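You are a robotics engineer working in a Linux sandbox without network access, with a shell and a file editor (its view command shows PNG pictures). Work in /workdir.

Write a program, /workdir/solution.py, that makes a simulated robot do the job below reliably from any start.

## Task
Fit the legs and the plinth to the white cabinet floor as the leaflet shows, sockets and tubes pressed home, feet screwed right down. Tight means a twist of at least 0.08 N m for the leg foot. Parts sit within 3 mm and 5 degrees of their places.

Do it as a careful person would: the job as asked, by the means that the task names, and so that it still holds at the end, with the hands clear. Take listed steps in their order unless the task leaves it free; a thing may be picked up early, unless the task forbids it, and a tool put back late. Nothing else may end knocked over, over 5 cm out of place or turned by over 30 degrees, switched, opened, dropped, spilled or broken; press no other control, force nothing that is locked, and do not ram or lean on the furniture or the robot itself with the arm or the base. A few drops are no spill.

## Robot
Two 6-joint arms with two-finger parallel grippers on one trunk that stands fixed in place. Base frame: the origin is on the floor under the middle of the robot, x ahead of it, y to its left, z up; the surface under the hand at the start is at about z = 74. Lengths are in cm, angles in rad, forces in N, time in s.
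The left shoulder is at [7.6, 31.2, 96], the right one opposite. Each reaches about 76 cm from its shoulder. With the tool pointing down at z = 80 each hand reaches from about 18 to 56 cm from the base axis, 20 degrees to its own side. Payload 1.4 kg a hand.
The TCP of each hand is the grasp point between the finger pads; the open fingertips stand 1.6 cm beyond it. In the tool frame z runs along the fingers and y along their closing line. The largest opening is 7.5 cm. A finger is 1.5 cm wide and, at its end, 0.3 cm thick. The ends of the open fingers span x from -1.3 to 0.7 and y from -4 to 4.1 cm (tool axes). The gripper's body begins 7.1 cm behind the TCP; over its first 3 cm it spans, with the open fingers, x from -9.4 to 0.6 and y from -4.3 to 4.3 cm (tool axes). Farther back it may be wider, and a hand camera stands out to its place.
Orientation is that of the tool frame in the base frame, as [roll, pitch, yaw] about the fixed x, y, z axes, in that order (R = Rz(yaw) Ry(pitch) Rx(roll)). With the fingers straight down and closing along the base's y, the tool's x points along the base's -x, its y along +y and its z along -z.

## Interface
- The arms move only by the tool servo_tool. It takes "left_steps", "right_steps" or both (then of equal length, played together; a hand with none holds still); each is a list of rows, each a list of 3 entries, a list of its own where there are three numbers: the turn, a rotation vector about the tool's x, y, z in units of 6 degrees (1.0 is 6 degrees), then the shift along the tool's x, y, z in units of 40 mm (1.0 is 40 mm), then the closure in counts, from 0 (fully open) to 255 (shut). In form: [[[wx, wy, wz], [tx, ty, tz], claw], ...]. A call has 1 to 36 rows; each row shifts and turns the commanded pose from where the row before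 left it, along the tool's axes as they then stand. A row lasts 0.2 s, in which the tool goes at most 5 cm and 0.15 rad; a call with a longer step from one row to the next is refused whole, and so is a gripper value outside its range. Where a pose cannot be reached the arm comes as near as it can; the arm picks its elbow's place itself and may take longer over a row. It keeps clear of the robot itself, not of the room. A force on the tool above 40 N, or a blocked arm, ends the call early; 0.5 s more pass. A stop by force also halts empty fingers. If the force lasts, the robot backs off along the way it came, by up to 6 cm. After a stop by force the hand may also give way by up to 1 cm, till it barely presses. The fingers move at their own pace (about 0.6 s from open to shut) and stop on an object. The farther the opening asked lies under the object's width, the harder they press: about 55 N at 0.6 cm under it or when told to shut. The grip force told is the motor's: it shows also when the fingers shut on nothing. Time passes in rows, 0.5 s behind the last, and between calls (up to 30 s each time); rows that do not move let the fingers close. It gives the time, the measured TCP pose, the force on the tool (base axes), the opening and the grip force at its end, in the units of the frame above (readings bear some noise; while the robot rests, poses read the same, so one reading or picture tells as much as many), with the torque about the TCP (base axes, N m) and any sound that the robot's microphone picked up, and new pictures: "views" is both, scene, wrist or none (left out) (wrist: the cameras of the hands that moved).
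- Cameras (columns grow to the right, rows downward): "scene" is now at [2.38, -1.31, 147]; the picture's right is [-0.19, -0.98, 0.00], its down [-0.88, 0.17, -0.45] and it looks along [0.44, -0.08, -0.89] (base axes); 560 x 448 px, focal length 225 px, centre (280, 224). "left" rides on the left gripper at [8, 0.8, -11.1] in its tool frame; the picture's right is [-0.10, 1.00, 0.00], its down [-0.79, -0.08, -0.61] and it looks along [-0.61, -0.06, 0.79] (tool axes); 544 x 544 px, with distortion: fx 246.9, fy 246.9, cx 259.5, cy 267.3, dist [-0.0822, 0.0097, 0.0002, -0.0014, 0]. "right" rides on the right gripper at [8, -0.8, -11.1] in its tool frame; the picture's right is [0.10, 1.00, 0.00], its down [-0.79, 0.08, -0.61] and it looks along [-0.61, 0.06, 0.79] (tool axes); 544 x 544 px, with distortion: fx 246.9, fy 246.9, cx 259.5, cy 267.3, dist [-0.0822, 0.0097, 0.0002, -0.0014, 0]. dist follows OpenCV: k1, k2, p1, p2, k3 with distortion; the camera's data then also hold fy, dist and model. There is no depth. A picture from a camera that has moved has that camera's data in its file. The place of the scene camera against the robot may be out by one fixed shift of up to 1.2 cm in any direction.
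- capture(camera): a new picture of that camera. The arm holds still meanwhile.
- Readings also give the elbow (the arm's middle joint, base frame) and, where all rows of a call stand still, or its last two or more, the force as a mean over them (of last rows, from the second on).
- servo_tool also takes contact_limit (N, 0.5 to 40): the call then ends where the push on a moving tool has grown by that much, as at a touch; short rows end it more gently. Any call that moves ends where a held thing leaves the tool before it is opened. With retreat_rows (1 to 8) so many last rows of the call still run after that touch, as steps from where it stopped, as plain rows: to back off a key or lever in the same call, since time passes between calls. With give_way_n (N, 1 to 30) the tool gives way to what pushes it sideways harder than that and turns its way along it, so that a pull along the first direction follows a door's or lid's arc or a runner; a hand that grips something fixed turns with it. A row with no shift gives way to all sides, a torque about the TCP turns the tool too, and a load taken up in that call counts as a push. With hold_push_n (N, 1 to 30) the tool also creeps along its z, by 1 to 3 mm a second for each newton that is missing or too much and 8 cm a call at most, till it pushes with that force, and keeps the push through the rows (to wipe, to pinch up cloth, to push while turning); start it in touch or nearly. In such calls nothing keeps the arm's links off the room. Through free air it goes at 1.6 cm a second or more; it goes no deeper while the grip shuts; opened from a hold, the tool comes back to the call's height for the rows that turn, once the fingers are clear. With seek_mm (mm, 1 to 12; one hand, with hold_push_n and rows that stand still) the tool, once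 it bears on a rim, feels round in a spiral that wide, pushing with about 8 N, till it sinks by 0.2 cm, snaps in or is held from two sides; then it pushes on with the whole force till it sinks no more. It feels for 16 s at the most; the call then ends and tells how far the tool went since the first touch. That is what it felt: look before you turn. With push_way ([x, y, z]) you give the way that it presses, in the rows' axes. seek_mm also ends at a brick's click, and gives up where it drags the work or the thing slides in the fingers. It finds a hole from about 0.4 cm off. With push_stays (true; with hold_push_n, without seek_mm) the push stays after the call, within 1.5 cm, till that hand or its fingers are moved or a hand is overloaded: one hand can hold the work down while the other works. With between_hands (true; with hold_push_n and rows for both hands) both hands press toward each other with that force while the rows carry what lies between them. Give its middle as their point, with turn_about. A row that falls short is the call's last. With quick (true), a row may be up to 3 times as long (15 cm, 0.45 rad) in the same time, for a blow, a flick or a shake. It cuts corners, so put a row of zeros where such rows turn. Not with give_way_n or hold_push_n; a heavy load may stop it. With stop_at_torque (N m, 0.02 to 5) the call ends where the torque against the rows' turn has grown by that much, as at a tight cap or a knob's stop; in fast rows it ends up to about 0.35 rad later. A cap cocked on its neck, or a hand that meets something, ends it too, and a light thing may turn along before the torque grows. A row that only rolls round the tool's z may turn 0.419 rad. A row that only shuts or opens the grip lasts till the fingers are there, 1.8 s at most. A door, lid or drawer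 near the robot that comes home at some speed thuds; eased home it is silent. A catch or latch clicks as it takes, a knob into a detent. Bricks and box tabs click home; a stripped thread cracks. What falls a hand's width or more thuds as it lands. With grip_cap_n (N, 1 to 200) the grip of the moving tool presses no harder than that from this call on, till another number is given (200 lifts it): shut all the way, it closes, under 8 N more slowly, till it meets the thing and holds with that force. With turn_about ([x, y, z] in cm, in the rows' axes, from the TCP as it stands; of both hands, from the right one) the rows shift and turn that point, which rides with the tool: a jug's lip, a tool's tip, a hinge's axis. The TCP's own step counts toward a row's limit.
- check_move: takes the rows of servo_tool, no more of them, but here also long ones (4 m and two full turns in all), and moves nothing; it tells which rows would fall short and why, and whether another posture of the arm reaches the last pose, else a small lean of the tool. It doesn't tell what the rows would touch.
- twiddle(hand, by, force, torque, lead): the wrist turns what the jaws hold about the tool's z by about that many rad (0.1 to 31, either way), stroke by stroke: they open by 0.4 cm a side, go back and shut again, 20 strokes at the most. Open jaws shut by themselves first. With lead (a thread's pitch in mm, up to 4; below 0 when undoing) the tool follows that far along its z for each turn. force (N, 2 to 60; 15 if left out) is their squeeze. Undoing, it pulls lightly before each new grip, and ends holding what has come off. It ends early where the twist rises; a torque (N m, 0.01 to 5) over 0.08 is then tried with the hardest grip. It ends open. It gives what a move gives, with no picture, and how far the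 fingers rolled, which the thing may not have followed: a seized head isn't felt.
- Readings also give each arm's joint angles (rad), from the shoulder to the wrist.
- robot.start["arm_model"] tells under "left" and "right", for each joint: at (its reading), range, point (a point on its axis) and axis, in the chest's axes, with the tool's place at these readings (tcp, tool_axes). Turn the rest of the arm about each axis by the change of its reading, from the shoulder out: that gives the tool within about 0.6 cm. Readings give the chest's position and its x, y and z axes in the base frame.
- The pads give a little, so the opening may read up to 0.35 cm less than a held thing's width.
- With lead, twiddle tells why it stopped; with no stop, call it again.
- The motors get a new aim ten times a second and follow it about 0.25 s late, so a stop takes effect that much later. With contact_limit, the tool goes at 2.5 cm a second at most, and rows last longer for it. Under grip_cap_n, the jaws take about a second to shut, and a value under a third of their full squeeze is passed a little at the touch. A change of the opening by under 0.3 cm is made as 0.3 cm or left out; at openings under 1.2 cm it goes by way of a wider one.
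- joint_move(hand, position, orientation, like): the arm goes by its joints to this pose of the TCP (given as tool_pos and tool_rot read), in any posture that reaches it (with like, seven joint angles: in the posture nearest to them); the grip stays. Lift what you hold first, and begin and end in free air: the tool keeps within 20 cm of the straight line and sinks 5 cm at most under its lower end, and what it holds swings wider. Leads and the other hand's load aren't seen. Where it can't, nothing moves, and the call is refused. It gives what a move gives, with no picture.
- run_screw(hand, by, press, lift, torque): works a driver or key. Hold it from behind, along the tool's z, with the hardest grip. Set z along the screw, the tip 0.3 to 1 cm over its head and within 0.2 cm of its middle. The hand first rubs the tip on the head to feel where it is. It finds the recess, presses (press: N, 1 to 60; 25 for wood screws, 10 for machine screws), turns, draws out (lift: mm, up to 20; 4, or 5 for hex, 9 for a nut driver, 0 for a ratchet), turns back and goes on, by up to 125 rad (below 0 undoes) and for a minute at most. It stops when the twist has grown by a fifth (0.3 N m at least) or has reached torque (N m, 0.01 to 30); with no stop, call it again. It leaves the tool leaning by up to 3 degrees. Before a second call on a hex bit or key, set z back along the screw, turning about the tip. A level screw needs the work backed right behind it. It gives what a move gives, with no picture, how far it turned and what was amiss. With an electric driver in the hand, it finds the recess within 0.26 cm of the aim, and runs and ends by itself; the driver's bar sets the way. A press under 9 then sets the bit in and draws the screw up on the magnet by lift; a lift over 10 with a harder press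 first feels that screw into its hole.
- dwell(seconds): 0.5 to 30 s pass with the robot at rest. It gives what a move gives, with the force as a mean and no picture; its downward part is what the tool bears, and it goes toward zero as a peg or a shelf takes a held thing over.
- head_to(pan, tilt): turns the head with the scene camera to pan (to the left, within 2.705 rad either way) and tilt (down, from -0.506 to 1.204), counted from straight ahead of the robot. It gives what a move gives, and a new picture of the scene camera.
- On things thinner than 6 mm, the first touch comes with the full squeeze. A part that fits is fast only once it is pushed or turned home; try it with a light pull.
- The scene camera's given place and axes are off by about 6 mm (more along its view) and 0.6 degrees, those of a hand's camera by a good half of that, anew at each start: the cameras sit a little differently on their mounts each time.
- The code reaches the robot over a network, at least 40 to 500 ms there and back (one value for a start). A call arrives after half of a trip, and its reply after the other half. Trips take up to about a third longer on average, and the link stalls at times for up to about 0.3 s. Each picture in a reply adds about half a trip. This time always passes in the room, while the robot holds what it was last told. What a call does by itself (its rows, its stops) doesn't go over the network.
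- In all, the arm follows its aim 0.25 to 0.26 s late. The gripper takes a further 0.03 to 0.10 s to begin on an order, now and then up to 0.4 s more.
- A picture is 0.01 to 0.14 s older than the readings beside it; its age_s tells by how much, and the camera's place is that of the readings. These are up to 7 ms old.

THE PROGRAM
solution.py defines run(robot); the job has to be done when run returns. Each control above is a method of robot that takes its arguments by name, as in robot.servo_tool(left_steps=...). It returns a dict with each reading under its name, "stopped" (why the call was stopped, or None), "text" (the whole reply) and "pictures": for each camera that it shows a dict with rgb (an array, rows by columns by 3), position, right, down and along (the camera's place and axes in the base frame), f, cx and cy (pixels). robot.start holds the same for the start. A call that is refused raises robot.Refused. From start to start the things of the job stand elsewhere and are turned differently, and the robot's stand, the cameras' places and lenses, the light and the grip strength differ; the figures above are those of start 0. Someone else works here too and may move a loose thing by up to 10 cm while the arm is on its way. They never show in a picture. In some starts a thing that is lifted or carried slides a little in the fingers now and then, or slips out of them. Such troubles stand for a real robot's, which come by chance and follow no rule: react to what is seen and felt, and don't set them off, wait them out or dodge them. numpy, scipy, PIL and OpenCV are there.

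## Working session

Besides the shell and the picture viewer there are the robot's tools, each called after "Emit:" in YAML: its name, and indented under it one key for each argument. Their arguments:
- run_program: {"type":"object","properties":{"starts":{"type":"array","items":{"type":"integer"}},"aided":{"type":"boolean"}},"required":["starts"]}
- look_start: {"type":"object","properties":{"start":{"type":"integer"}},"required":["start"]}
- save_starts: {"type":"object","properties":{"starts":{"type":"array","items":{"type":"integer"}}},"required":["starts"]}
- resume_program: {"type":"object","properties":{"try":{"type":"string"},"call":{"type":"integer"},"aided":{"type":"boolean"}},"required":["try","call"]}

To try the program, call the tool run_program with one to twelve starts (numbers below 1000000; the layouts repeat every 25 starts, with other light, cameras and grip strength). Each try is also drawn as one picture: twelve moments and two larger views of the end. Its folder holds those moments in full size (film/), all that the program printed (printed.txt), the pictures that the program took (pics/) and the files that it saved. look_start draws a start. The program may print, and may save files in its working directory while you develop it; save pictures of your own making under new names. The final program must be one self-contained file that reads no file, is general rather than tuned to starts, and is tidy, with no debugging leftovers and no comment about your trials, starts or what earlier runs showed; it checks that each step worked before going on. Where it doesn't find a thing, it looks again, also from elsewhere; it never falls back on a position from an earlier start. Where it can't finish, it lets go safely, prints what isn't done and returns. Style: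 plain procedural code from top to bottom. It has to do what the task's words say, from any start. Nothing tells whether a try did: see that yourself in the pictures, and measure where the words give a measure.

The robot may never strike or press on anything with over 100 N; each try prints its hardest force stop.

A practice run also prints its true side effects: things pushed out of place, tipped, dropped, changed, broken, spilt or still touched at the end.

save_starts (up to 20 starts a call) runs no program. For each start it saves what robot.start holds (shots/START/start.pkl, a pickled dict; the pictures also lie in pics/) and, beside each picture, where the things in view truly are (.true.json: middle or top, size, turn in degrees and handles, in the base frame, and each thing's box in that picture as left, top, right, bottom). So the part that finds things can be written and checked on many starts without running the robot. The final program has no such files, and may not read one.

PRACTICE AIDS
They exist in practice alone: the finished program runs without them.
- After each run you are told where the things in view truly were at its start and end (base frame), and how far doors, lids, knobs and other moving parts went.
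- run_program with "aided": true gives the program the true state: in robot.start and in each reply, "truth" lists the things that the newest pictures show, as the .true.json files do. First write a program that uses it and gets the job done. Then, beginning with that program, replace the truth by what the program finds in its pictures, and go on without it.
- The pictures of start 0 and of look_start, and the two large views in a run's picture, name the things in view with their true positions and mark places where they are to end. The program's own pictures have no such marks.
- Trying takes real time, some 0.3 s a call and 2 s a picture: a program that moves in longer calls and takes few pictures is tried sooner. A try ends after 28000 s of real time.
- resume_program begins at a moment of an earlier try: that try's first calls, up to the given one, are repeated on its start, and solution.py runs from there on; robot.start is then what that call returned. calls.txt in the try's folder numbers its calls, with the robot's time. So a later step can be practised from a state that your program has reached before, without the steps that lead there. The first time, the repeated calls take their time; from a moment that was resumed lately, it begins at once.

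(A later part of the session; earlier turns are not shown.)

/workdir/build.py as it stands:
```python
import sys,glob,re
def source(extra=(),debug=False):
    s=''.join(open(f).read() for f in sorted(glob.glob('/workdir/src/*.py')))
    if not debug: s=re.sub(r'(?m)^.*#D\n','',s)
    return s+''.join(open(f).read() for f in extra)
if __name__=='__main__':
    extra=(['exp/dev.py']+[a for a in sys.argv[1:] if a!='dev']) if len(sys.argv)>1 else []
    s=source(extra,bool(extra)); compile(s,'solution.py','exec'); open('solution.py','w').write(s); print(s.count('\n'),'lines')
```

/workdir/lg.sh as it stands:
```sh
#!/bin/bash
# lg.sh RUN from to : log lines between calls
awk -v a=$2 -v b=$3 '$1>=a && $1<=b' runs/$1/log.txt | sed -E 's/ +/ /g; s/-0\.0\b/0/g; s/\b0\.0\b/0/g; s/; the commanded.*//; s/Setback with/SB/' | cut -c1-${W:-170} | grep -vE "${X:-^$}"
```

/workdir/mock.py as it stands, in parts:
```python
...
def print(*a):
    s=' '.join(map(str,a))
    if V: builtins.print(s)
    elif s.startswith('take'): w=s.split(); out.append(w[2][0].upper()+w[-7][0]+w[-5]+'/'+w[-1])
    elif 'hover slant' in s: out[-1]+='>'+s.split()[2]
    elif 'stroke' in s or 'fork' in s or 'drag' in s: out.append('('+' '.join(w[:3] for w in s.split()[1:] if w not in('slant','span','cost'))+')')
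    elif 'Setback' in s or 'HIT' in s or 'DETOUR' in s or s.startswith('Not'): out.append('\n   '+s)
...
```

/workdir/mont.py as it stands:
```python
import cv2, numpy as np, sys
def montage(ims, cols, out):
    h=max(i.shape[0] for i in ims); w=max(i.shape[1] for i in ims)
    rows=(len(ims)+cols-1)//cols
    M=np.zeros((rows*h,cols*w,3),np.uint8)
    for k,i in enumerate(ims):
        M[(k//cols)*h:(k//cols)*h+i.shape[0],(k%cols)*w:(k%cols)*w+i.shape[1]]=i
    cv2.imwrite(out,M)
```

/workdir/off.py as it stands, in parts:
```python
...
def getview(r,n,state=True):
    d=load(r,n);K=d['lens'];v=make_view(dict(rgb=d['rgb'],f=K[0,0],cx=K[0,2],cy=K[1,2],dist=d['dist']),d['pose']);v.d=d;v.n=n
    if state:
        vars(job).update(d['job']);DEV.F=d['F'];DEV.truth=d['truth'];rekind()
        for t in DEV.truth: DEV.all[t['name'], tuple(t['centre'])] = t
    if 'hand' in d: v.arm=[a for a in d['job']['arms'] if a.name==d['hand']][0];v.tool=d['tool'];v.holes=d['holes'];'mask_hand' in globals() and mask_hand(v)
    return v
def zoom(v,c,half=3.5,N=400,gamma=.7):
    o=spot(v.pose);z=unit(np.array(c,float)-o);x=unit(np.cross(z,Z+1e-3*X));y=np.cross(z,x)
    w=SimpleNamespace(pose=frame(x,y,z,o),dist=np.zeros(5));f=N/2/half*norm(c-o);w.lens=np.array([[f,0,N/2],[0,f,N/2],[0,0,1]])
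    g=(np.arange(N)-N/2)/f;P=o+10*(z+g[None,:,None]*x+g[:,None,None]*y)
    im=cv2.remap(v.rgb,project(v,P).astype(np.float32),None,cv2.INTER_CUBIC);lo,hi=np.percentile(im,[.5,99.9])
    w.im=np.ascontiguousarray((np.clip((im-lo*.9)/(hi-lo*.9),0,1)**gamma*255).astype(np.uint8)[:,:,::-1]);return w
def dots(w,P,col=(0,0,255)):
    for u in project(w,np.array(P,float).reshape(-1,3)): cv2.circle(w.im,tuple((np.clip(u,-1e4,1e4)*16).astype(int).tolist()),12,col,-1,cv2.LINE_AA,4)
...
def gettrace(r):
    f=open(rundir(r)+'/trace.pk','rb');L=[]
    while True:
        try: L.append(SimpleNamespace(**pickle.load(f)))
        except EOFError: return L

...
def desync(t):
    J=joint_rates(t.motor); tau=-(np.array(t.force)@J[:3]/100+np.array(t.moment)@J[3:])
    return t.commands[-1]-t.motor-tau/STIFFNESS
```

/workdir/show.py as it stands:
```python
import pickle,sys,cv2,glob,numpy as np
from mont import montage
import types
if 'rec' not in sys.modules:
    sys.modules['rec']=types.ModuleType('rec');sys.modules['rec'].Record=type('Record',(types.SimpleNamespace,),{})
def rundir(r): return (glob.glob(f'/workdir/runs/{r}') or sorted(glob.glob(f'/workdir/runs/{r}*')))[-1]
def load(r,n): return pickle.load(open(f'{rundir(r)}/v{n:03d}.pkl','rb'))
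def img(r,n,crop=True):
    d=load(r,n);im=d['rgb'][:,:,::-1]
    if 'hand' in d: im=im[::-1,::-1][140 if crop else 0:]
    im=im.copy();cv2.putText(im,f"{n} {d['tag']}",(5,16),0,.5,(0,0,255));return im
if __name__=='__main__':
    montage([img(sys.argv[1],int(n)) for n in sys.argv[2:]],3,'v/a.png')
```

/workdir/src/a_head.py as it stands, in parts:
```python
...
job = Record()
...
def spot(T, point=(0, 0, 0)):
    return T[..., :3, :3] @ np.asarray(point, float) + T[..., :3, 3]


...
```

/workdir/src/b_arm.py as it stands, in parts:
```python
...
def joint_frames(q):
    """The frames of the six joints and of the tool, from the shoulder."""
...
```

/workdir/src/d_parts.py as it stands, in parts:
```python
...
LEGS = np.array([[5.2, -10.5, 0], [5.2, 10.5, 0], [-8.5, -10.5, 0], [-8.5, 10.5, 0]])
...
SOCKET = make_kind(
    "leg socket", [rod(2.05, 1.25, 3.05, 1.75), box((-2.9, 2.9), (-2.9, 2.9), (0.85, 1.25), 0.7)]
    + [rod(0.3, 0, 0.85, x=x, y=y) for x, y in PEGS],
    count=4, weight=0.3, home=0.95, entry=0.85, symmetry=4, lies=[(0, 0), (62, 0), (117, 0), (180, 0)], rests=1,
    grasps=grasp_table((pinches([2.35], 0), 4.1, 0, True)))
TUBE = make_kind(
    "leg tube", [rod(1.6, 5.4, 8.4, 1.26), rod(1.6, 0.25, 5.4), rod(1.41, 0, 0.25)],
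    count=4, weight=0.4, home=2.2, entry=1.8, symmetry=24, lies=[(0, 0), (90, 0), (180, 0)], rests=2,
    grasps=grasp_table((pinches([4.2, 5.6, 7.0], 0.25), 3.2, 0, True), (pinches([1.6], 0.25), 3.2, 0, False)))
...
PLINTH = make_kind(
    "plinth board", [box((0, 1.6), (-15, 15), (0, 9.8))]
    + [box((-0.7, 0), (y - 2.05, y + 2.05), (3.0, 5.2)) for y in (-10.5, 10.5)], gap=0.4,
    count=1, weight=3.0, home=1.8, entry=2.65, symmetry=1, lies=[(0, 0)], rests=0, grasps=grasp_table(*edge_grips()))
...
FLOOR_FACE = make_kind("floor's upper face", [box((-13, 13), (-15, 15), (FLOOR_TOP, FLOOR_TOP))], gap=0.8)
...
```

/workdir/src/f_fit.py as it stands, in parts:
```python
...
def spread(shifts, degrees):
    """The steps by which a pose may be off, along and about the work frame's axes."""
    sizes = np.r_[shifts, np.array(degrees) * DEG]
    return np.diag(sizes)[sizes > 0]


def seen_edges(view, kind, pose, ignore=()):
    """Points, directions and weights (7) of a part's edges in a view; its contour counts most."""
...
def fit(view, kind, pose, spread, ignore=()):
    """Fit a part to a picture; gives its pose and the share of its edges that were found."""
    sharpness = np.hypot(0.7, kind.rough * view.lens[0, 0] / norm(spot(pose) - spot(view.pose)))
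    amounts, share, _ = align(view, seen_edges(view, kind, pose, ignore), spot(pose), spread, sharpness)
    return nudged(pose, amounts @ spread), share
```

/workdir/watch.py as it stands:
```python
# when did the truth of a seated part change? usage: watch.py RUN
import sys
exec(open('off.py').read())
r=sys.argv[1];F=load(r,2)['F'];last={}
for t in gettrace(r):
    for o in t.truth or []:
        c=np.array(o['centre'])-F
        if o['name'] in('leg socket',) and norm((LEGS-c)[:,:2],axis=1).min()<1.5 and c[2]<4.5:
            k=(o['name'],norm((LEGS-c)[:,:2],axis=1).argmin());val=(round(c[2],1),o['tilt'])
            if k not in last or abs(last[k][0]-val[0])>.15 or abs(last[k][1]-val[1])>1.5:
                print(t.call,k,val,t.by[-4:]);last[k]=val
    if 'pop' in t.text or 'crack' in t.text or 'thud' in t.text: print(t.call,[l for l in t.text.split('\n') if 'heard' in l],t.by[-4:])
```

```bash
cd /workdir && sed -i "s/if k not in last or abs/if c[2]<2.55 and k not in last or k in last and (abs/; s/-val\[1\])>1.5:/-val[1])>1.5):/" watch.py; cat > /tmp/q.py <<'EOF'
exec(open('off.py').read())
for r,a,b in [('028_start12',574,597),('028_start12',71,76)]:
  for t in gettrace(r):
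    if a<=t.call<=b: print(t.call,t.hand[0],len(t.commands),'tip',spot(t.tool,[0,0,1.45])-LEGS[0],'F',t.force,(t.commands[-1]-t.motor).round(3),t.opening,t.by[-3],[l for l in t.text.split('\n') if 'heard' in l])
EOF
python3 /tmp/q.py | cut -c1-200; W=170 ./lg.sh 028_start20 640 830; sed -n 95,192p src/d_parts.py
```

```text
575 r 21 tip [ 1.37  3.08 10.77] F [3.5, -0.5, 2.1] [ 0.01  0.01  0.01  0.02 -0.01  0.01] 0.0 travel []
576 r 11 tip [1.17 3.36 8.38] F [0.0, 1.4, 2.4] [-0.01  0.03  0.   -0.01 -0.02 -0.01] 0.0 land []
577 r 5 tip [1.09 3.2  6.59] F [0.0, 1.1, 3.9] [-0.01  0.03  0.02 -0.02 -0.02 -0.02] 0.0 square_clip []
578 r 14 tip [2.54 2.04 6.31] F [-13.0, -2.6, 1.7] [-0.01  0.03 -0.02  0.02 -0.01 -0.02] 0.0 square_clip []
579 r 3 tip [2.24 2.43 6.38] F [12.4, 2.9, -1.6] [ 0.01 -0.04  0.01 -0.01  0.01  0.02] 0.0 square_clip []
580 r 6 tip [ 1.99  2.45 10.31] F [1.0, 0.8, -5.2] [-0.   -0.04 -0.02  0.02 -0.   -0.  ] 0.0 square_clip []
582 r 19 tip [ 5.32 -4.63  9.39] F [0.5, 1.4, 3.1] [-0.    0.03  0.01 -0.01  0.01 -0.01] 7.5 travel []
584 r 25 tip [ 9.67  6.65 10.49] F [-10.2, -2.7, 0.7] [ 0.01  0.03 -0.02 -0.02 -0.02 -0.01] 7.5 travel []
586 r 17 tip [ 5.89 -7.93  8.44] F [-14.0, 3.1, 0.4] [-0.01  0.03 -0.02  0.01  0.02  0.01] 7.5 travel []
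588 r 9 tip [12.37  0.1   6.91] F [-11.0, -0.2, 0.9] [ 0.    0.02 -0.   -0.02  0.01 -0.01] 7.5 travel []
590 r 36 tip [ 1.48 -3.08 10.58] F [1.6, 0.4, 2.7] [-0.    0.03  0.   -0.   -0.01 -0.  ] 0.0 travel []
591 r 10 tip [ 1.55 -2.89  8.37] F [-3.2, 2.2, 3.1] [-0.01  0.02  0.01 -0.01 -0.02 -0.01] 0.0 land []
592 r 5 tip [ 1.45 -2.92  6.77] F [0.0, 0.7, 3.1] [-0.01  0.03  0.01 -0.02 -0.02 -0.01] 0.0 square_clip []
593 r 16 tip [ 2.26 -1.57  6.47] F [-7.5, 2.2, 3.4] [ 0.01  0.03 -0.03 -0.02  0.02  0.02] 0.0 square_clip []
594 r 3 tip [ 2.12 -2.07  6.46] F [2.3, -0.4, -4.0] [-0.   -0.03 -0.01  0.02 -0.02 -0.02] 0.0 square_clip []
595 r 6 tip [ 2.12 -2.12 10.65] F [2.3, -2.7, -4.5] [ 0.01 -0.03 -0.02  0.03  0.    0.01] 0.0 square_clip []
597 r 25 tip [14.26 -4.38 11.63] F [-4.2, 1.9, 2.6] [-0.01  0.02  0.01 -0.01 -0.01 -0.01] 7.46 travel []
71 r 5 tip [-0.02  0.03  3.7 ] F [-2.1, 1.5, 3.4] [-0.    0.03  0.   -0.02 -0.02 -0.01] 4.0 feel_in []
72 r 3 tip [0.04 0.04 3.5 ] F [1.3, 0.4, 12.7] [ 0.    0.06  0.03 -0.04 -0.06  0.01] 4.0 feel_in []
73 r 3 tip [0.06 0.02 3.  ] F [-3.2, 0.4, 22.5] [ 0.    0.11  0.04 -0.06 -0.08  0.01] 4.0 press ['heard: snap']
74 r 3 tip [-0.03  0.04  2.72] F [5.1, -1.7, 0.0] [-0.   -0.01 -0.    0.   -0.   -0.  ] 4.0 press []
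75 r 3 tip [-0.02  0.04  2.72] F [5.3, -0.3, -0.5] [-0.   -0.01 -0.    0.01  0.    0.  ] 5.39 let_go []
76 r 8 tip [0.17 0.05 6.92] F [-0.5, -0.2, -3.9] [-0.   -0.04 -0.02  0.01 -0.    0.  ] 5.39 let_go []
 641 1936 v116 shut [-1.3 -3.4 2.2 | 4.72 6.8 end [2.0 2.3 0.7 | 0 -0.4 0.3] 4.72 0.08 190 z 9.04 0.74 <0.1 -0.3 0.4 y177 t0/0>
 646 1957 v117 shut [-1.9 -3.0 1.7 | 4.75 7.1 end [2.1 2.4 0.4 | 0.1 -0.3 0.3] 4.75 0.08 190 z 8.89 0.74 <0.8 -0.2 -0.1 y-12 t0/0>
 651 1978 v118 shut [-2.3 -2.9 1.2 | 4.64 11.8 end [2.3 2.1 0.2 | 0.2 -0.3 0.3] 4.64 0.09 190 z 8.76 0.70 <0 -0.4 0.6 y158 t0/0>
 656 1999 v119 shut [-2.0 -3.0 1.7 | 4.64 14.1 end [2.4 2.3 0.4 | 0.2 -0.4 0.3] 4.64 0.08 190 z 8.56 0.73 <0.2 -0.4 0.6 y-31 t0/0>
 661 2016 v120 shut [-2.0 -3.4 2.7 | 4.72 12.6 end [4.5 5.6 -2.6 | 0.6 -0.5 1.3] 4.61 0.23 190 z 8.50 0.67 <-0.1 0.3 0 y-146 t0/0>
 666 2032 v121 shut [0.7 -0.7 0.6 | 4.64 12.0 end [1.6 2.6 -2.9 | 0.1 0.3 0.7] 4.61 0.11 57 z 8.47 0.73 <-0.1 0.1 -0.3 y-146 t0/0>
 671 2047 v122 shut [-1.9 0.6 0.5 4.64 12.8 end [4.6 6.0 -4.3 | 0.9 -0.3 1.0] 4.61 0.16 116 z 8.48 0.75 <-0.1 0 -0.2 y-146 t0/0>
 676 2062 v123 shut [-0.5 2.1 -0.6 4.72 6.0 end [3.5 5.5 -3.5 | 0.6 -0.2 1.0] 4.61 0.14 50 z 8.44 0.73 <-0.3 -0.1 -0.6 y-146 t0/0>
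 681 2077 v124 shut [-1.7 1.1 0.1 4.72 6.1 end [3.1 4.9 -5.1 | 0.6 -0.2 0.8] 4.61 0.11 99 z 8.45 0.73 <-0.2 0.1 -0.5 y-146 t0/0>
 686 2091 v125 shut [-0.4 1.0 -0.4 4.72 13.7 end [1.8 2.7 -3.4 | 0.1 0 0.7] 4.61 0.2 50 z 8.48 0.71 <-0.1 0.2 -0.2 y-146 t0/0>
 687 2093 take plinth board [ 0. -42. 5.] right slant 15 moves 1 cost 7
 690 2105 close v126 0.63 cover 0.89 cal 0 0.76 1 [-0.7 2.1 0 | 0 0 0.8] <8.4 -0.9 0 y-180 t0/0>
 693 2113 shut 1.48 [1.8 0 3.9 | -0.2 -0.2 0.1]
 696 2123 in hand v127 cal 0 0.84 4 still 0.67 [-0.9 0 -4.5 | 0 0 0.3] <0 9.0 -4.2 y-90 t1/1> slid 0.95 [-1.0 0.1 -2.8 | 1.2 0.5 -0.2] <0.3 8.1 -2.6 y-90 t1/1>
 696 2123 hover slant 15 v127 q [ 0.46 0.81 -0.5 1.19 0.27 -1.03]
 704 2150 clip 0 v129 2 yaw 3 merit 2.3 <-1.5 -0.7 0 y-92 t0/0>
 708 2162 clip 0 v131 4 yaw -3 merit 33.1 <0.5 2.7 0 y-92 t0/0>
 713 2182 clip 1 v133 2 yaw -3 merit 14.1 <0.5 2.7 0 y-91 t0/0>
 713 2182 fork left 12 55 cost 2.0
 715 2189 fork right 20 55 cost 2.7
 719 2198 see v135 [0.68 0.76] [1.9 -3.1 -0.5 | 0.2 0 0.6] seat [-113.6 -3.1 -0.5 | 0.2 0 0.6] <1.3 1.7 -0.5 y-90 t0/0>
 724 2212 see v137 [0.66 0.72] [-0.7 -1.2 1.2 | -0.7 0.2 0] seat [-114.4 -4.4 0.7 | -0.4 0.2 0.6] <0.8 1.0 0.7 y-90 t0/0>
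 725 2218 bear [-2.81 -0.31 13.25] [-1.6 2.2 2.0 | -2.5 -0.3 0.1] [1.8, 1.91] [2.6, -2.6]
 725 2218 see v139 [0.69 0.61] [-0.2 1.3 -2.4 | 1.5 0.9 0.1] seat [-115.5 0.4 114.1 | -0.7 0.6 0.8] <1.0 0.1 4.0 y-89 t3/1>
 726 2223 bear [ 9.75 0. 13.3 ] [0 0.6 1.5 | -0.4 -0.2 0.7] [1.76, 1.91] [4.7, 1.4]
 726 2223 see v141 [0.67 0.63] [0.4 1.8 0.8 | 0.2 -0.5 -0.5] seat [12.4 2.4 117.3 | -0.2 -0.7 0.3] <-0.2 1.5 4.4 y-90 t3/1>
 727 2228 bear [9.75 0. 6.85] [-0.8 -0.6 -3.7 | -0.3 -0.4 0.2] [1.76, 1.8] [6.1, -3.5]
 727 2228 see v143 [0.73 0.61] [0.4 0.9 -1.7 | 0.9 0.2 0] seat [11.7 0.3 45.1 | 0.6 -2.2 0.2] <-0.2 0.9 7.2 y-90 t3/2>
 728 2231 bear [9.25 0. 5.65] [-0.1 -0.1 0.1 | 0 0.2 -0.1] [1.76, 1.8] [0.1, -10.1]
 729 2233 bear [8.15 0. 5.45] [2.3 -1.6 2.5 | 0.1 -0.8 0.1] [1.73, 1.8] [3.5, -6.5]
 730 2236 bear [8.15 0. 3.15] [3.6 -0.9 4.6 | -0.2 -1.1 0.1] [1.73, 1.8] [3.9, -4.8]
 730 2236 see v145 [0.65 0.66] [1.4 2.9 -3.5 | 0.6 -0.5 0.3] seat [1.0 2.0 14.7 | 0.4 -3.6 0.4] <-0.2 2.6 3.9 y-90 t4/4>
 731 2239 bear [8.55 0. 2.6 ] [-0.2 0.3 1.4 | -0.1 0 0.1] [1.73, 1.8] [5.8, 1.0]
 732 2241 bear [8.55 0. 1.2 ] [0.7 -1.4 10.1 | 1.7 -0.5 -0.2] [1.73, 1.8] [6.2, -1.2]
 732 2241 see v147 [0.72 0.68] [-0.7 -1.7 0.3 | -0.3 0.9 0] seat [0 -3.0 4.4 | 1.4 0.4 -0.3] <1.4 0.7 4.4 y-91 t0/1>
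 733 2244 bear [8.55 0.24 2.6 ] [1.8 -0.7 1.8 | 0 -0.4 0.5] [1.73, 1.8] [1.2, -7.9]
 734 2246 bear [8.55 0.24 1.2 ] [1.6 -0.3 10.8 | 2.5 -0.4 0.2] [1.69, 1.8] [6.1, -5.5]
 734 2246 see v149 [0.67 0.7 ] [0.4 2.1 0.8 | -0.1 -0.2 -0.2] seat [1.9 4.2 5.6 | 2.5 -0.6 0] <0.4 1.1 5.6 y-90 t1/3>
 735 2249 bear [ 8.55 -0.1 2.6 ] [1.7 0.2 3.9 | 0.5 -0.7 0] [1.69, 1.8] [4.4, -5.7]
 736 2252 bear [ 8.55 -0.1 1.2 ] [1.2 -0.1 11.7 | 3.5 -1.0 -0.2] [1.66, 1.8] [5.4, -2.7]
 736 2252 see v151 [0.6 0.68] [-0.4 3.9 3.4 | 1.0 -0.3 0.5] seat [0.8 2.9 9.1 | 4.5 -1.3 0.4] <-0.3 2.1 9.0 y-90 t2/5>
 737 2255 bear [ 8.55 -0.33 2.6 ] [-1.3 4.6 6.6 | 3.6 -0.1 -0.1] [1.66, 1.8] [7.2, -3.7]
 738 2258 bear [ 8.55 -0.33 1.2 ] [-1.1 3.3 17.8 | 5.1 -0.5 0.6] [1.62, 1.8] [7.4, -3.6]
 738 2258 see v153 [0.54 0.68] [1.5 3.5 0.9 | 0.5 0.4 -0.9] seat [0.4 3.5 12.7 | 5.6 -0.1 -0.3] <0.3 3.6 10.4 y-91 t1/6>
 741 2264 see v155 [0.5 0.55] [-0.9 -0.1 -1.0 | 0.4 -0.1 0.4] seat [-0.5 3.4 11.7 | 6.0 -0.2 0.1] <0.3 2.2 11.5 y-90 t0/6>
 741 2264 SB plinth board 1: the plinth does not hang in its place
 745 2271 clip 0 v155 0 yaw 0 merit 0 <-0.5 -1.0 0 y-93 t0/0>
 745 2271 clip 0 v155 0 yaw 0 merit 0 <-0.5 -1.0 0 y-93 t0/0>
 745 2271 clip 0 v155 0 yaw 0 merit 0 <-0.5 -1.0 0 y-93 t0/0>
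 751 2300 clip 1 v157 2 yaw -57 merit -5.1 <-4.5 -6.5 0 y-92 t0/0>
 757 2329 clip 1 v159 4 yaw 75 merit -8.4 <-4.3 7.3 0 y-92 t0/0>
 757 2329 clip 1 v159 4 yaw 75 merit -8.4 <-4.3 7.3 0 y-92 t0/0>
 757 2329 nudge left cost 4.4 z [ 0.69 -0.58 -0.42] y [ 0.39 0.8 -0.45] 33
 768 2366 clip 1 v161 2 yaw 69 merit 1.9 <-5.7 11.1 -1.0 y-92 t2/0>
 770 2371 clip 1 v162 3 yaw 69 merit -1.2 <-5.7 11.1 -1.0 y-92 t2/0>
 772 2376 clip 1 v163 4 yaw 69 merit -3.8 <-5.7 11.1 -1.0 y-92 t2/0>
 772 2376 nudge left cost 5.0 z [ 0.58 -0.69 -0.42] y [ 0.53 0.72 -0.45] 33
 783 2417 clip 1 v165 2 yaw 42 merit 3.5 <-3.2 6.3 -1.0 y-92 t3/0>
 786 2429 clip 1 v166 3 yaw 162 merit -2.5 <-10.2 8.0 -1.0 y-92 t3/0>
 786 2429 clip 1 v166 3 yaw 162 merit -2.5 <-10.2 8.0 -1.0 y-92 t3/0>
 786 2429 nudge left cost 4.9 z [ 0.32 -0.12 -0.94] y [ 0.94 -0.07 0.33] 31
 799 2484 clip 1 v168 2 yaw 81 merit 3.4 <-3.0 7.4 -1.0 y-92 t3/0>
 802 2500 clip 1 v169 3 yaw -69 merit -4.4 <-1.7 -1.1 -1.0 y-92 t3/0>
 802 2500 clip 1 v169 3 yaw -69 merit -4.4 <-1.7 -1.1 -1.0 y-92 t3/0>
 802 2500 nudge right cost 5.6 z [ 0.66 0.56 -0.5 ] y [-0.52 0.82 0.22] 33
 814 2549 clip 1 v171 2 yaw 102 merit 0 <-6.4 8.4 -2.0 y-94 t0/0>
 814 2549 clip 1 v171 2 yaw 102 merit 0 <-6.4 8.4 -2.0 y-94 t0/0>
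 814 2549 clip 1 v171 2 yaw 102 merit 0 <-6.4 8.4 -2.0 y-94 t0/0>
 814 2549 nudge left cost 4.7 z [ 0.32 -0.88 -0.34] y [0.75 0.01 0.66] 33
 828 2611 clip 1 v173 2 yaw 48 merit -0.9 <0.3 5.8 0 y-91 t0/0>
    low, high = (shape[:, :3] - shape[:, 3:6]).min(0), (shape[:, :3] + shape[:, 3:6]).max(0)
    return Record(name=name, shape=shape, gap=gap, rough=rough, edges=sharp_edges(shape, gap), low=low, high=high,
                  middle=(low + high) / 2, size=norm(high - low) / 2, height=high[2], **facts)


# ---------------------------------------------------------------- the parts and the bench

TABLE_HEIGHT = 74.0
FLOOR_TOP = 1.8
FLOOR_HALF = np.array([13.0, 15.0])
LEGS = np.array([[5.2, -10.5, 0], [5.2, 10.5, 0], [-8.5, -10.5, 0], [-8.5, 10.5, 0]])
PEGS = [(x, y) for x in (-2.1, 2.1) for y in (-2.1, 2.1)]
HOLES = np.array([leg + [x, y, FLOOR_TOP] for leg in LEGS for x, y in PEGS])
HOLE_RADIUS = 0.4
PITCH = 0.3


def pinches(heights, depth, sides=24):
    """Tool poses that pinch a part across its axis, from so many sides and at all slants."""
    height, around, slant = (a.ravel() for a in np.meshgrid(heights, np.arange(sides) / sides, np.arange(72) * 5))
    return (shift(np.outer(height, Z)) @ turn(Z, around * 2 * np.pi) @ turn(Y, slant * DEG)
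            @ shift([0.1 + 0.4 * depth, 0, depth - 0.85]))


def edge_grips():
    """Tool poses that take the plinth by its upper edge."""
    along, slant, height = (a.ravel() for a in np.meshgrid(np.arange(-6, 7), np.arange(-50, 51, 5), [7.5, 8.5]))
    poses = shift(np.outer(along, Y) + np.outer(height, Z) + 0.8 * X) @ turn(X, slant * DEG)
    return [(poses @ turn(Z, side * 90 * DEG) @ DOWN, 1.6, (along / 2) ** 2 + height - 7.5, True) for side in (-1, 1)]


def grasp_table(*sets):
    """Each set gives tool poses, the width they hold, their drawback and whether they can fit the part."""
    poses = np.concatenate([entry[0] for entry in sets])
    widths, drawbacks, fitting = (np.concatenate([np.broadcast_to(entry[k], len(entry[0])) for entry in sets])
                                  for k in (1, 2, 3))
    return Record(poses=poses, widths=widths, drawbacks=drawbacks, fitting=fitting)


# home: height of a part's underside once it is fitted; entry: how far above that it first
# meets its seat; lies: lean and roll of the ways it can lie; rests: how many of these are
# safe to put it down in; symmetry: like turns about its axis.
SOCKET = make_kind(
    "leg socket", [rod(2.05, 1.25, 3.05, 1.75), box((-2.9, 2.9), (-2.9, 2.9), (0.85, 1.25), 0.7)]
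    + [rod(0.3, 0, 0.85, x=x, y=y) for x, y in PEGS],
    count=4, weight=0.3, home=0.95, entry=0.85, symmetry=4, lies=[(0, 0), (62, 0), (117, 0), (180, 0)], rests=1,
    grasps=grasp_table((pinches([2.35], 0), 4.1, 0, True)))
TUBE = make_kind(
    "leg tube", [rod(1.6, 5.4, 8.4, 1.26), rod(1.6, 0.25, 5.4), rod(1.41, 0, 0.25)],
    count=4, weight=0.4, home=2.2, entry=1.8, symmetry=24, lies=[(0, 0), (90, 0), (180, 0)], rests=2,
    grasps=grasp_table((pinches([4.2, 5.6, 7.0], 0.25), 3.2, 0, True), (pinches([1.6], 0.25), 3.2, 0, False)))
CLIP = make_kind(
    "plinth clip", [rod(2.05, 0, 1.6, 1.65), box((1.9, 3.05), (-0.9, 0.9), (0, 0.4)),
                    box((3.05, 3.35), (-1.3, 1.3), (0, 3.4))],
    count=2, weight=0.1, home=4.0, entry=6.6, symmetry=1,
    lies=[(0, 0), (90, 0), (90, 76), (90, -76), (161, 0)], rests=1,
    grasps=grasp_table((pinches([1.25], 0), 4.1, 0, True),
                       (shift(3.2 * X) @ turn(Z, 90 * DEG) @ pinches([2.7], 0, sides=2), 0.3, 3, False)))
FOOT = make_kind(
    "leg foot", [rod(0.75, 0, 0.25), rod(1.0, 0.25, 2.2), rod(2.3, 2.2, 3.4)], rough=0.06,
    count=4, weight=0.3, home=8.4, entry=2.2, symmetry=24, lies=[(58, 0), (0, 0), (180, 0), (90, 0)], rests=2,
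    grasps=grasp_table((pinches([2.8], 0.6), 4.7, 0, True), (pinches([3.1], 0), 4.7, 3, True)))
PLINTH = make_kind(
    "plinth board", [box((0, 1.6), (-15, 15), (0, 9.8))]
    + [box((-0.7, 0), (y - 2.05, y + 2.05), (3.0, 5.2)) for y in (-10.5, 10.5)], gap=0.4,
    count=1, weight=3.0, home=1.8, entry=2.65, symmetry=1, lies=[(0, 0)], rests=0, grasps=grasp_table(*edge_grips()))
SMALL_PARTS = [SOCKET, TUBE, CLIP, FOOT]
END_FOR_END = shift(TUBE.height * Z) @ turn(X, np.pi)

FLOOR = make_kind("cabinet floor", [box((-13, 13), (-15, 15), (0, FLOOR_TOP))], gap=2)
FLOOR_FACE = make_kind("floor's upper face", [box((-13, 13), (-15, 15), (FLOOR_TOP, FLOOR_TOP))], gap=0.8)
STOPS = make_kind("floor's stops", [box((9 * x, 15 * x), (11 * y, 17 * y), (0, 1.2))
                                    for x in (-1, 1) for y in (-1, 1)], gap=2)
BLOCK = make_kind("block", [[x, y, 1.5, 3, 3, 1.5, 0, 1.2] for x in (-4, 4) for y in (-4, 4)]
                  + [box((-7, 7), (-1, 1), (0, 3)), box((-1, 1), (-7, 7), (0, 3))], gap=0.5, symmetry=4)
RACK = make_kind("rack", [box((x - 0.75, x + 0.75), (y - 0.75, y + 0.75), (0, 2.5))
                          for x in (-1.15, 2.75) for y in (-6, 6)])
LEAFLET = make_kind("leaflet", [box((0.68 * z, 19), (-21.5, 21.5), (max(z - 1.5, 0), z + 1.5))
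                                for z in range(0, 28, 3)], gap=4, symmetry=1)
TRUNK = make_kind("robot's trunk", [box((-20, 17), (-43, 43), (86, 90.5))], gap=4)


def make_thing(kind, pose):
    """seat: the leg it sits on; fast: pressed or screwed home; mouth: how sure a tube's open end is."""
    return Record(kind=kind, pose=pose, seat=None, fast=False, mouth=0.0, presses=0)


def resting(kind, lie=(0, 0), step=15):
    """The poses of a part that lies this way on a top, with its middle over the origin."""
    T = turn(Y, lie[0] * DEG) @ turn(Z, lie[1] * DEG) @ shift(-kind.middle)
    yaws = np.arange(0, 360 if lie[0] % 180 else 360 / kind.symmetry, step)
    return turn(Z, yaws * DEG) @ shift(-Z * apply(T, kind.edges[:, :3])[:, 2].min()) @ T


def middle(thing):
    return spot(thing.pose, thing.kind.middle)
```

```bash
cd /workdir && cat > /tmp/q.py <<'EOF'
exec(open('off.py').read())
for r,a,b in [('028_start20',727,741)]:
  for t in gettrace(r):
    if a<=t.call<=b and t.hand=='left':
        tr=[(o['centre'],o['tilt']) for o in t.truth or [] if o['name']=='plinth board']
        print(t.call,t.hand[0],len(t.commands),'tcp',spot(t.tool),'cmd-mot',(spot(joint_frames(t.commands[-1])[6])-spot(joint_frames(t.motor)[6])),'F',t.force,'des',(desync(t)*1000).round(),t.opening,tr)
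EOF
python3 /tmp/q.py | cut -c1-220; python3 show.py 028_start20 144 146 148 150 152 154
```

```text
727 l 15 tcp [10.02 15.01 12.96] cmd-mot [-0.47 -2.51  0.11] F [-5.2, 6.1, 0.5] des [ -9.  19.  19.  76. -39. -32.] 1.76 [([59.5, -9.1, 84.5], 3)]
728 l 6 tcp [ 9.71 15.07 12.15] cmd-mot [ 0.04 -1.89  4.26] F [18.0, 0.1, -2.4] des [  39.  -61.  -29. -351.  112.   67.] 1.76 [([59.1, -9.1, 83.8], 3)]
729 l 6 tcp [ 8.71 14.9  12.22] cmd-mot [-0.27 -2.48  3.59] F [14.1, 3.5, -3.0] des [  29.  -45.  -22. -245.  135.   45.] 1.73 [([58.1, -9.3, 83.8], 3)]
730 l 9 tcp [ 8.81 15.04 10.06] cmd-mot [-0.57 -1.65 -0.1 ] F [0.4, 3.9, 3.1] des [ 10.   1.  -6. -48. -42.  -3.] 1.73 [([58.3, -9.1, 81.8], 4)]
731 l 5 tcp [ 9.25 14.93  9.35] cmd-mot [-0.23 -1.72  0.84] F [-14.4, 5.8, -0.9] des [ -21.   41.   34.  273. -110.  -58.] 1.73 [([58.4, -9.3, 81.2], 2)]
732 l 7 tcp [ 9.34 14.6   9.14] cmd-mot [-0.72 -2.17 -1.47] F [-1.7, 6.2, 5.0] des [ -1.   8.   5. -25. -20.  -9.] 1.73 [([58.4, -9.5, 80.7], 0)]
733 l 6 tcp [ 9.28 15.25  9.31] cmd-mot [ 0.18 -1.7   4.07] F [15.6, 1.2, -3.9] des [  40.  -52.  -18. -279.  132.   62.] 1.73 [([58.6, -8.9, 81.2], 2)]
734 l 7 tcp [ 9.36 15.11  9.14] cmd-mot [ 0.23 -1.61 -0.15] F [-14.9, 6.1, 3.6] des [ -24.   28.   23.  193. -137.  -58.] 1.69 [([58.6, -8.9, 80.7], 1)]
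735 l 5 tcp [ 9.39 14.91  9.17] cmd-mot [-0.72 -1.5  -0.18] F [3.4, 4.4, 3.6] des [  19.  -12.  -11. -116.   -5.    5.] 1.69 [([58.5, -9.2, 81.3], 2)]
736 l 7 tcp [ 9.35 14.69  8.99] cmd-mot [-0.69 -1.29 -1.4 ] F [-2.0, 5.4, 4.7] des [  8.  10.  -3. -36. -43. -14.] 1.66 [([58.5, -9.3, 80.7], 2)]
737 l 5 tcp [ 9.47 14.79  8.92] cmd-mot [-0.67 -1.51 -1.01] F [-6.2, 7.2, 4.9] des [  3.   6.  12.   6. -75. -39.] 1.66 [([58.4, -9.3, 81.2], 2)]
738 l 8 tcp [ 9.4  14.48  8.75] cmd-mot [-0.62 -1.25 -2.21] F [-8.8, 7.4, 6.2] des [ -6.  17.  14.  45. -96. -50.] 1.62 [([58.5, -9.5, 80.9], 1)]
739 l 2 tcp [ 9.43 14.56  8.81] cmd-mot [-0.05 -0.13 -0.13] F [2.1, 1.8, 0.3] des [ 14.  -3.  -5. -33.  44.  15.] 1.62 [([58.5, -9.5, 80.9], 1)]
740 l 3 tcp [ 9.41 14.55  8.81] cmd-mot [-0.04 -0.12 -0.12] F [4.0, 0.7, 1.3] des [ 13. -12. -15. -59.  35.   7.] 2.41 [([58.5, -9.4, 80.7], 0)]
741 l 9 tcp [ 9.53 14.66 14.37] cmd-mot [0.4  0.17 2.39] F [2.1, -0.1, -3.7] des [  9. -16.  -5.   7.  58.  14.] 2.41 [([58.4, -9.4, 80.7], 0)]
```

View /workdir/v/a.png

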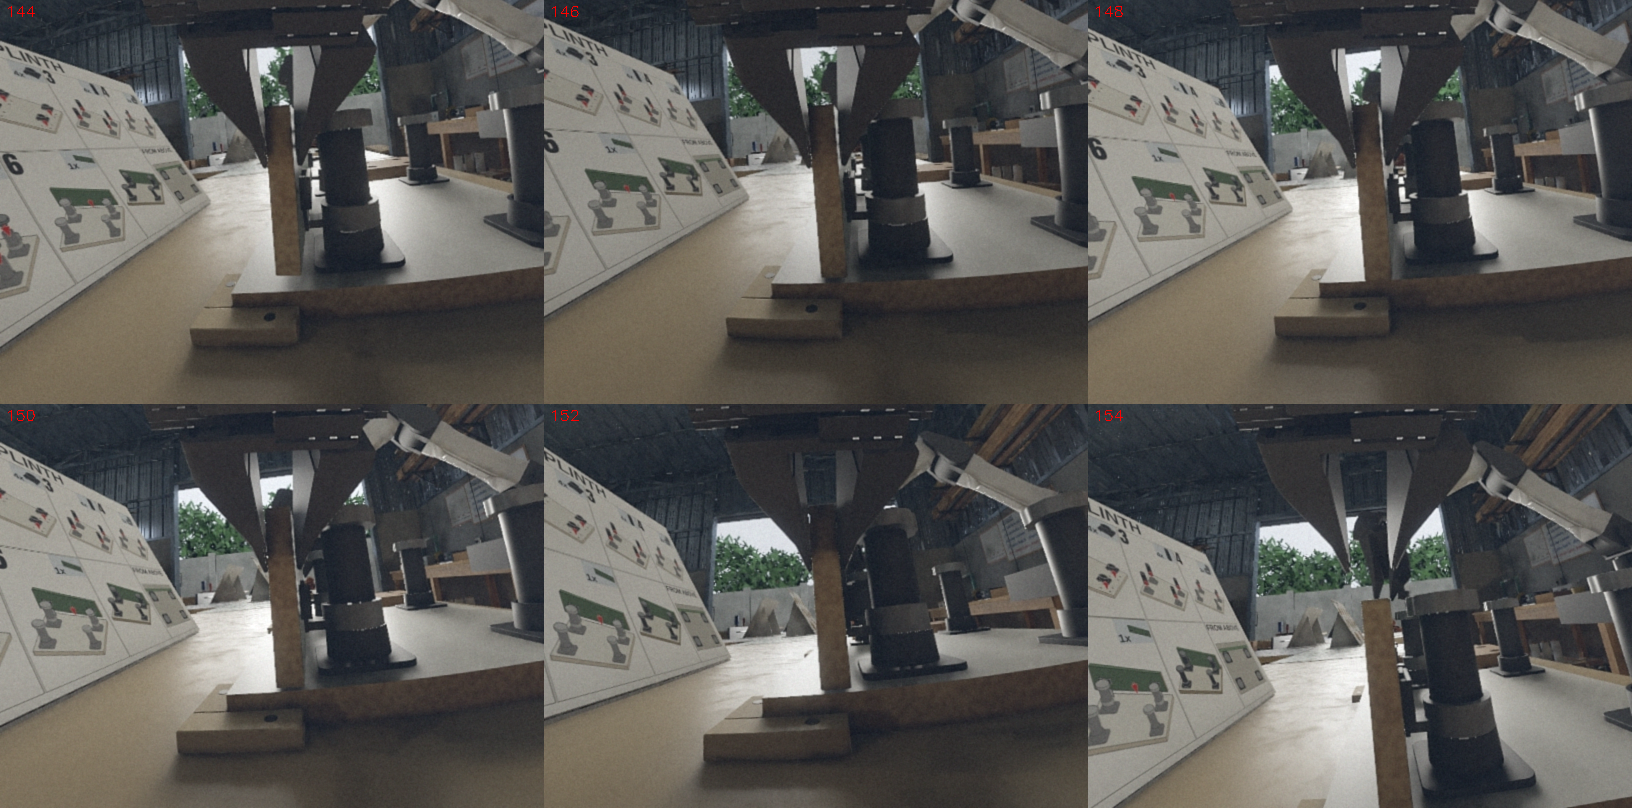

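```bash
cd /workdir && cat src/f_fit.py; cat > /tmp/q.py <<'EOF'
exec(open('off.py').read())
ims=[]
for r,n in [('028_start20',146),('028_start20',147),('028_start20',150),('028_start20',155),('028_start9',130),('028_start9',131),('028_start9',134),('028_start9',135)]:
    v=getview(r,n);p=[t for t in job.things if t.kind is PLINTH][0]
    pose,share=fit(v,PLINTH,p.pose,spread([0.3,0.25,0.3],[1,2,1]),[p])
    w=zoom(v,spot(pose,[0.8,15*v.arm.side,4.5]),7,400);dots(w,seen_edges(v,PLINTH,pose,[p])[:,:3]);dots(w,seen_edges(v,FLOOR_FACE,np.eye(4))[:,:3],(0,255,0))
    for t in job.things:
        if t.kind in(SOCKET,TUBE): dots(w,seen_edges(v,t.kind,t.pose,[t])[::2,:3],(255,255,0))
    ims.append(w.im);print(r,n,v.arm.name,share,spot(v.pose))
montage(ims,4,'v/a.png')
EOF
python3 /tmp/q.py | cut -c1-220
```

```text
# ---------------------------------------------------------------- fitting shapes to pictures

def in_sight(view, points, ignore=()):
    """Which points lie in the picture, with neither the hand nor a known thing before them."""
    clear = sample(view.free, project(view, points)[None])[0] > 0.99
    eye = spot(view.pose)
    for thing in job.things + job.bench + [arm.load for arm in job.arms if arm.load]:
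        if thing not in ignore and clear.any():
            into = inv(thing.pose)
            if norm(np.cross(unit(points - eye), middle(thing) - eye), axis=1).min() < thing.kind.size:
                clear &= ~blocked(thing.kind.shape, apply(into, points + 0.15 * unit(eye - points)), spot(into, eye))
    return clear


def darker(view, points, others):
    """How much darker (as a logarithm) points look than others; zero where they are hidden."""
    clear = in_sight(view, points) & in_sight(view, others)
    if clear.sum() < 3:
        return 0.0
    light = np.median(sample(view.smooth, project(view, np.array([points[clear], others[clear]]))).mean(2), 1)
    return np.log((light[1] + 1) / (light[0] + 1))


def contrast(change, level):
    """How surely a change of colour per pixel is an edge, from 0 to 1."""
    power = np.mean(change ** 2, -1)
    return power / (power + (0.8 + 0.012 * level.mean(-1)) ** 2)


def edge_peaks(view, pixels, normals, reach):
    """Offsets and strengths of the picture's edges along each normal."""
    offsets = np.arange(-reach - 1, reach + 2)
    colours = sample(view.smooth, pixels[:, None] + offsets[:, None] * normals[:, None])
    along = normals[:, None, ::-1] * [1.2, -1.2]
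    for sign in (-1, 1):
        colours += sample(view.smooth, pixels[:, None] + offsets[:, None] * normals[:, None] + sign * along)
    change = np.gradient(colours / 3, axis=1)
    size = norm(change, axis=2)
    before, here, after = size[:, :-2], size[:, 1:-1], size[:, 2:]
    fine = np.clip((after - before) / (2 * np.maximum(2 * here - before - after, 1e-6)), -0.5, 0.5)
    strength = contrast(change, colours / 3)[:, 1:-1] * (here >= before) * (here > after)
    return offsets[1:-1] + fine, strength


def spread(shifts, degrees):
    """The steps by which a pose may be off, along and about the work frame's axes."""
    sizes = np.r_[shifts, np.array(degrees) * DEG]
    return np.diag(sizes)[sizes > 0]


def seen_edges(view, kind, pose, ignore=()):
    """Points, directions and weights (7) of a part's edges in a view; its contour counts most."""
    eye = spot(inv(pose), spot(view.pose))
    edges = outline(kind, eye)
    edges = edges[in_sight(view, apply(pose, edges[:, :3]), ignore)]
    points, ways = edges[:, :3], edges[:, 3:]
    across = np.cross(ways, unit(eye - points))
    inner = np.all([blocked(kind.shape, 3 * (points + side * unit(across)) - 2 * eye, eye) for side in (-0.03, 0.03)], 0)
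    return np.c_[apply(pose, points), ways @ pose[:3, :3].T, kind.gap * norm(across, axis=1) * np.where(inner, 0.3, 1)]


def align(view, edges, pivot, spread, sharpness=0.7):
    """Move edges onto those of a picture. The rows of spread are the steps by which they may be off.

    Gives the amount of each step, the share of the edges that were found, and the amounts' information.
    """
    amounts, points, weights = np.zeros(len(spread)), edges[:, :3] - pivot, edges[:, 6]
    if weights.sum() < 2:
        return amounts, 0.0, np.eye(len(spread))
    for stage in range(3):
        pixels, rates = jacobian(lambda a: project(view, apply(nudged(shift(pivot), a @ spread), points)), amounts)
        along = project(view, apply(nudged(shift(pivot), amounts @ spread), points + 0.01 * edges[:, 3:6])) - pixels
        normals = unit(along)[:, ::-1] * [1, -1]
        slope = np.einsum("na,nak->nk", normals, rates)
        reach = int(np.clip(2.5 * norm(slope, axis=1).max(), 4, 40)) if stage == 0 else 5
        offsets, strength = edge_peaks(view, pixels, normals, reach)
        blur = max(1.3, sharpness, reach / 10)
        steps = np.zeros((1, len(spread)))
        if stage == 0:
            field = cv2.GaussianBlur(strength, (0, 1), blur) * blur * 2.5
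            trials = np.random.default_rng(0).normal(size=(1500, len(spread))) * np.linspace(0, 1.3, 1500)[:, None] ** 0.4
            columns = np.clip(np.rint(trials @ slope.T).astype(int) + reach, 0, 2 * reach)
            merit = np.minimum(field, 1)[np.arange(len(edges)), columns] @ weights - 0.1 * np.sum(trials ** 2, 1)
            steps = np.r_[steps, trials[np.argsort(-merit)[:6]]]
        for width in np.geomspace(blur, sharpness, 6):
            miss = offsets - (steps @ slope.T)[..., None]
            pull = strength * np.exp(-0.5 * (miss / width) ** 2)
            share = pull / (pull.sum(2, keepdims=True) + 0.15) * weights[:, None] * 2 / sharpness ** 2
            known = np.einsum("sn,na,nb->sab", share.sum(2), slope, slope) + np.eye(len(spread))
            wanted = np.sum(share * offsets, 2) @ slope - amounts
            steps = np.linalg.solve(known, wanted[..., None])[..., 0]
        found = pull.max(2) @ weights
        best = np.argmax(found - 0.1 * np.sum((amounts + steps) ** 2, 1))
        amounts = amounts + steps[best]
    return amounts, found[best] / weights.sum(), known[best]


def fit(view, kind, pose, spread, ignore=()):
    """Fit a part to a picture; gives its pose and the share of its edges that were found."""
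    sharpness = np.hypot(0.7, kind.rough * view.lens[0, 0] / norm(spot(pose) - spot(view.pose)))
    amounts, share, _ = align(view, seen_edges(view, kind, pose, ignore), spot(pose), spread, sharpness)
    return nudged(pose, amounts @ spread), share


028_start20 146 left 0.7164137799270008 [ 7.77 28.21  9.17]
028_start20 147 right 0.6777110371462539 [  4.99 -29.41   8.09]
028_start20 150 left 0.6032858533858673 [ 8.32 28.26  7.09]
028_start20 155 right 0.547612074441919 [  4.55 -29.41  15.86]
028_start9 130 left 0.5563633414351771 [-2.18 28.77 11.36]
028_start9 131 right 0.6617005113140035 [ -3.   -28.6   11.87]
028_start9 134 left 0.701440790373175 [10.94 29.88 22.87]
028_start9 135 right 0.594925489267405 [ 10.21 -27.51  23.76]
```

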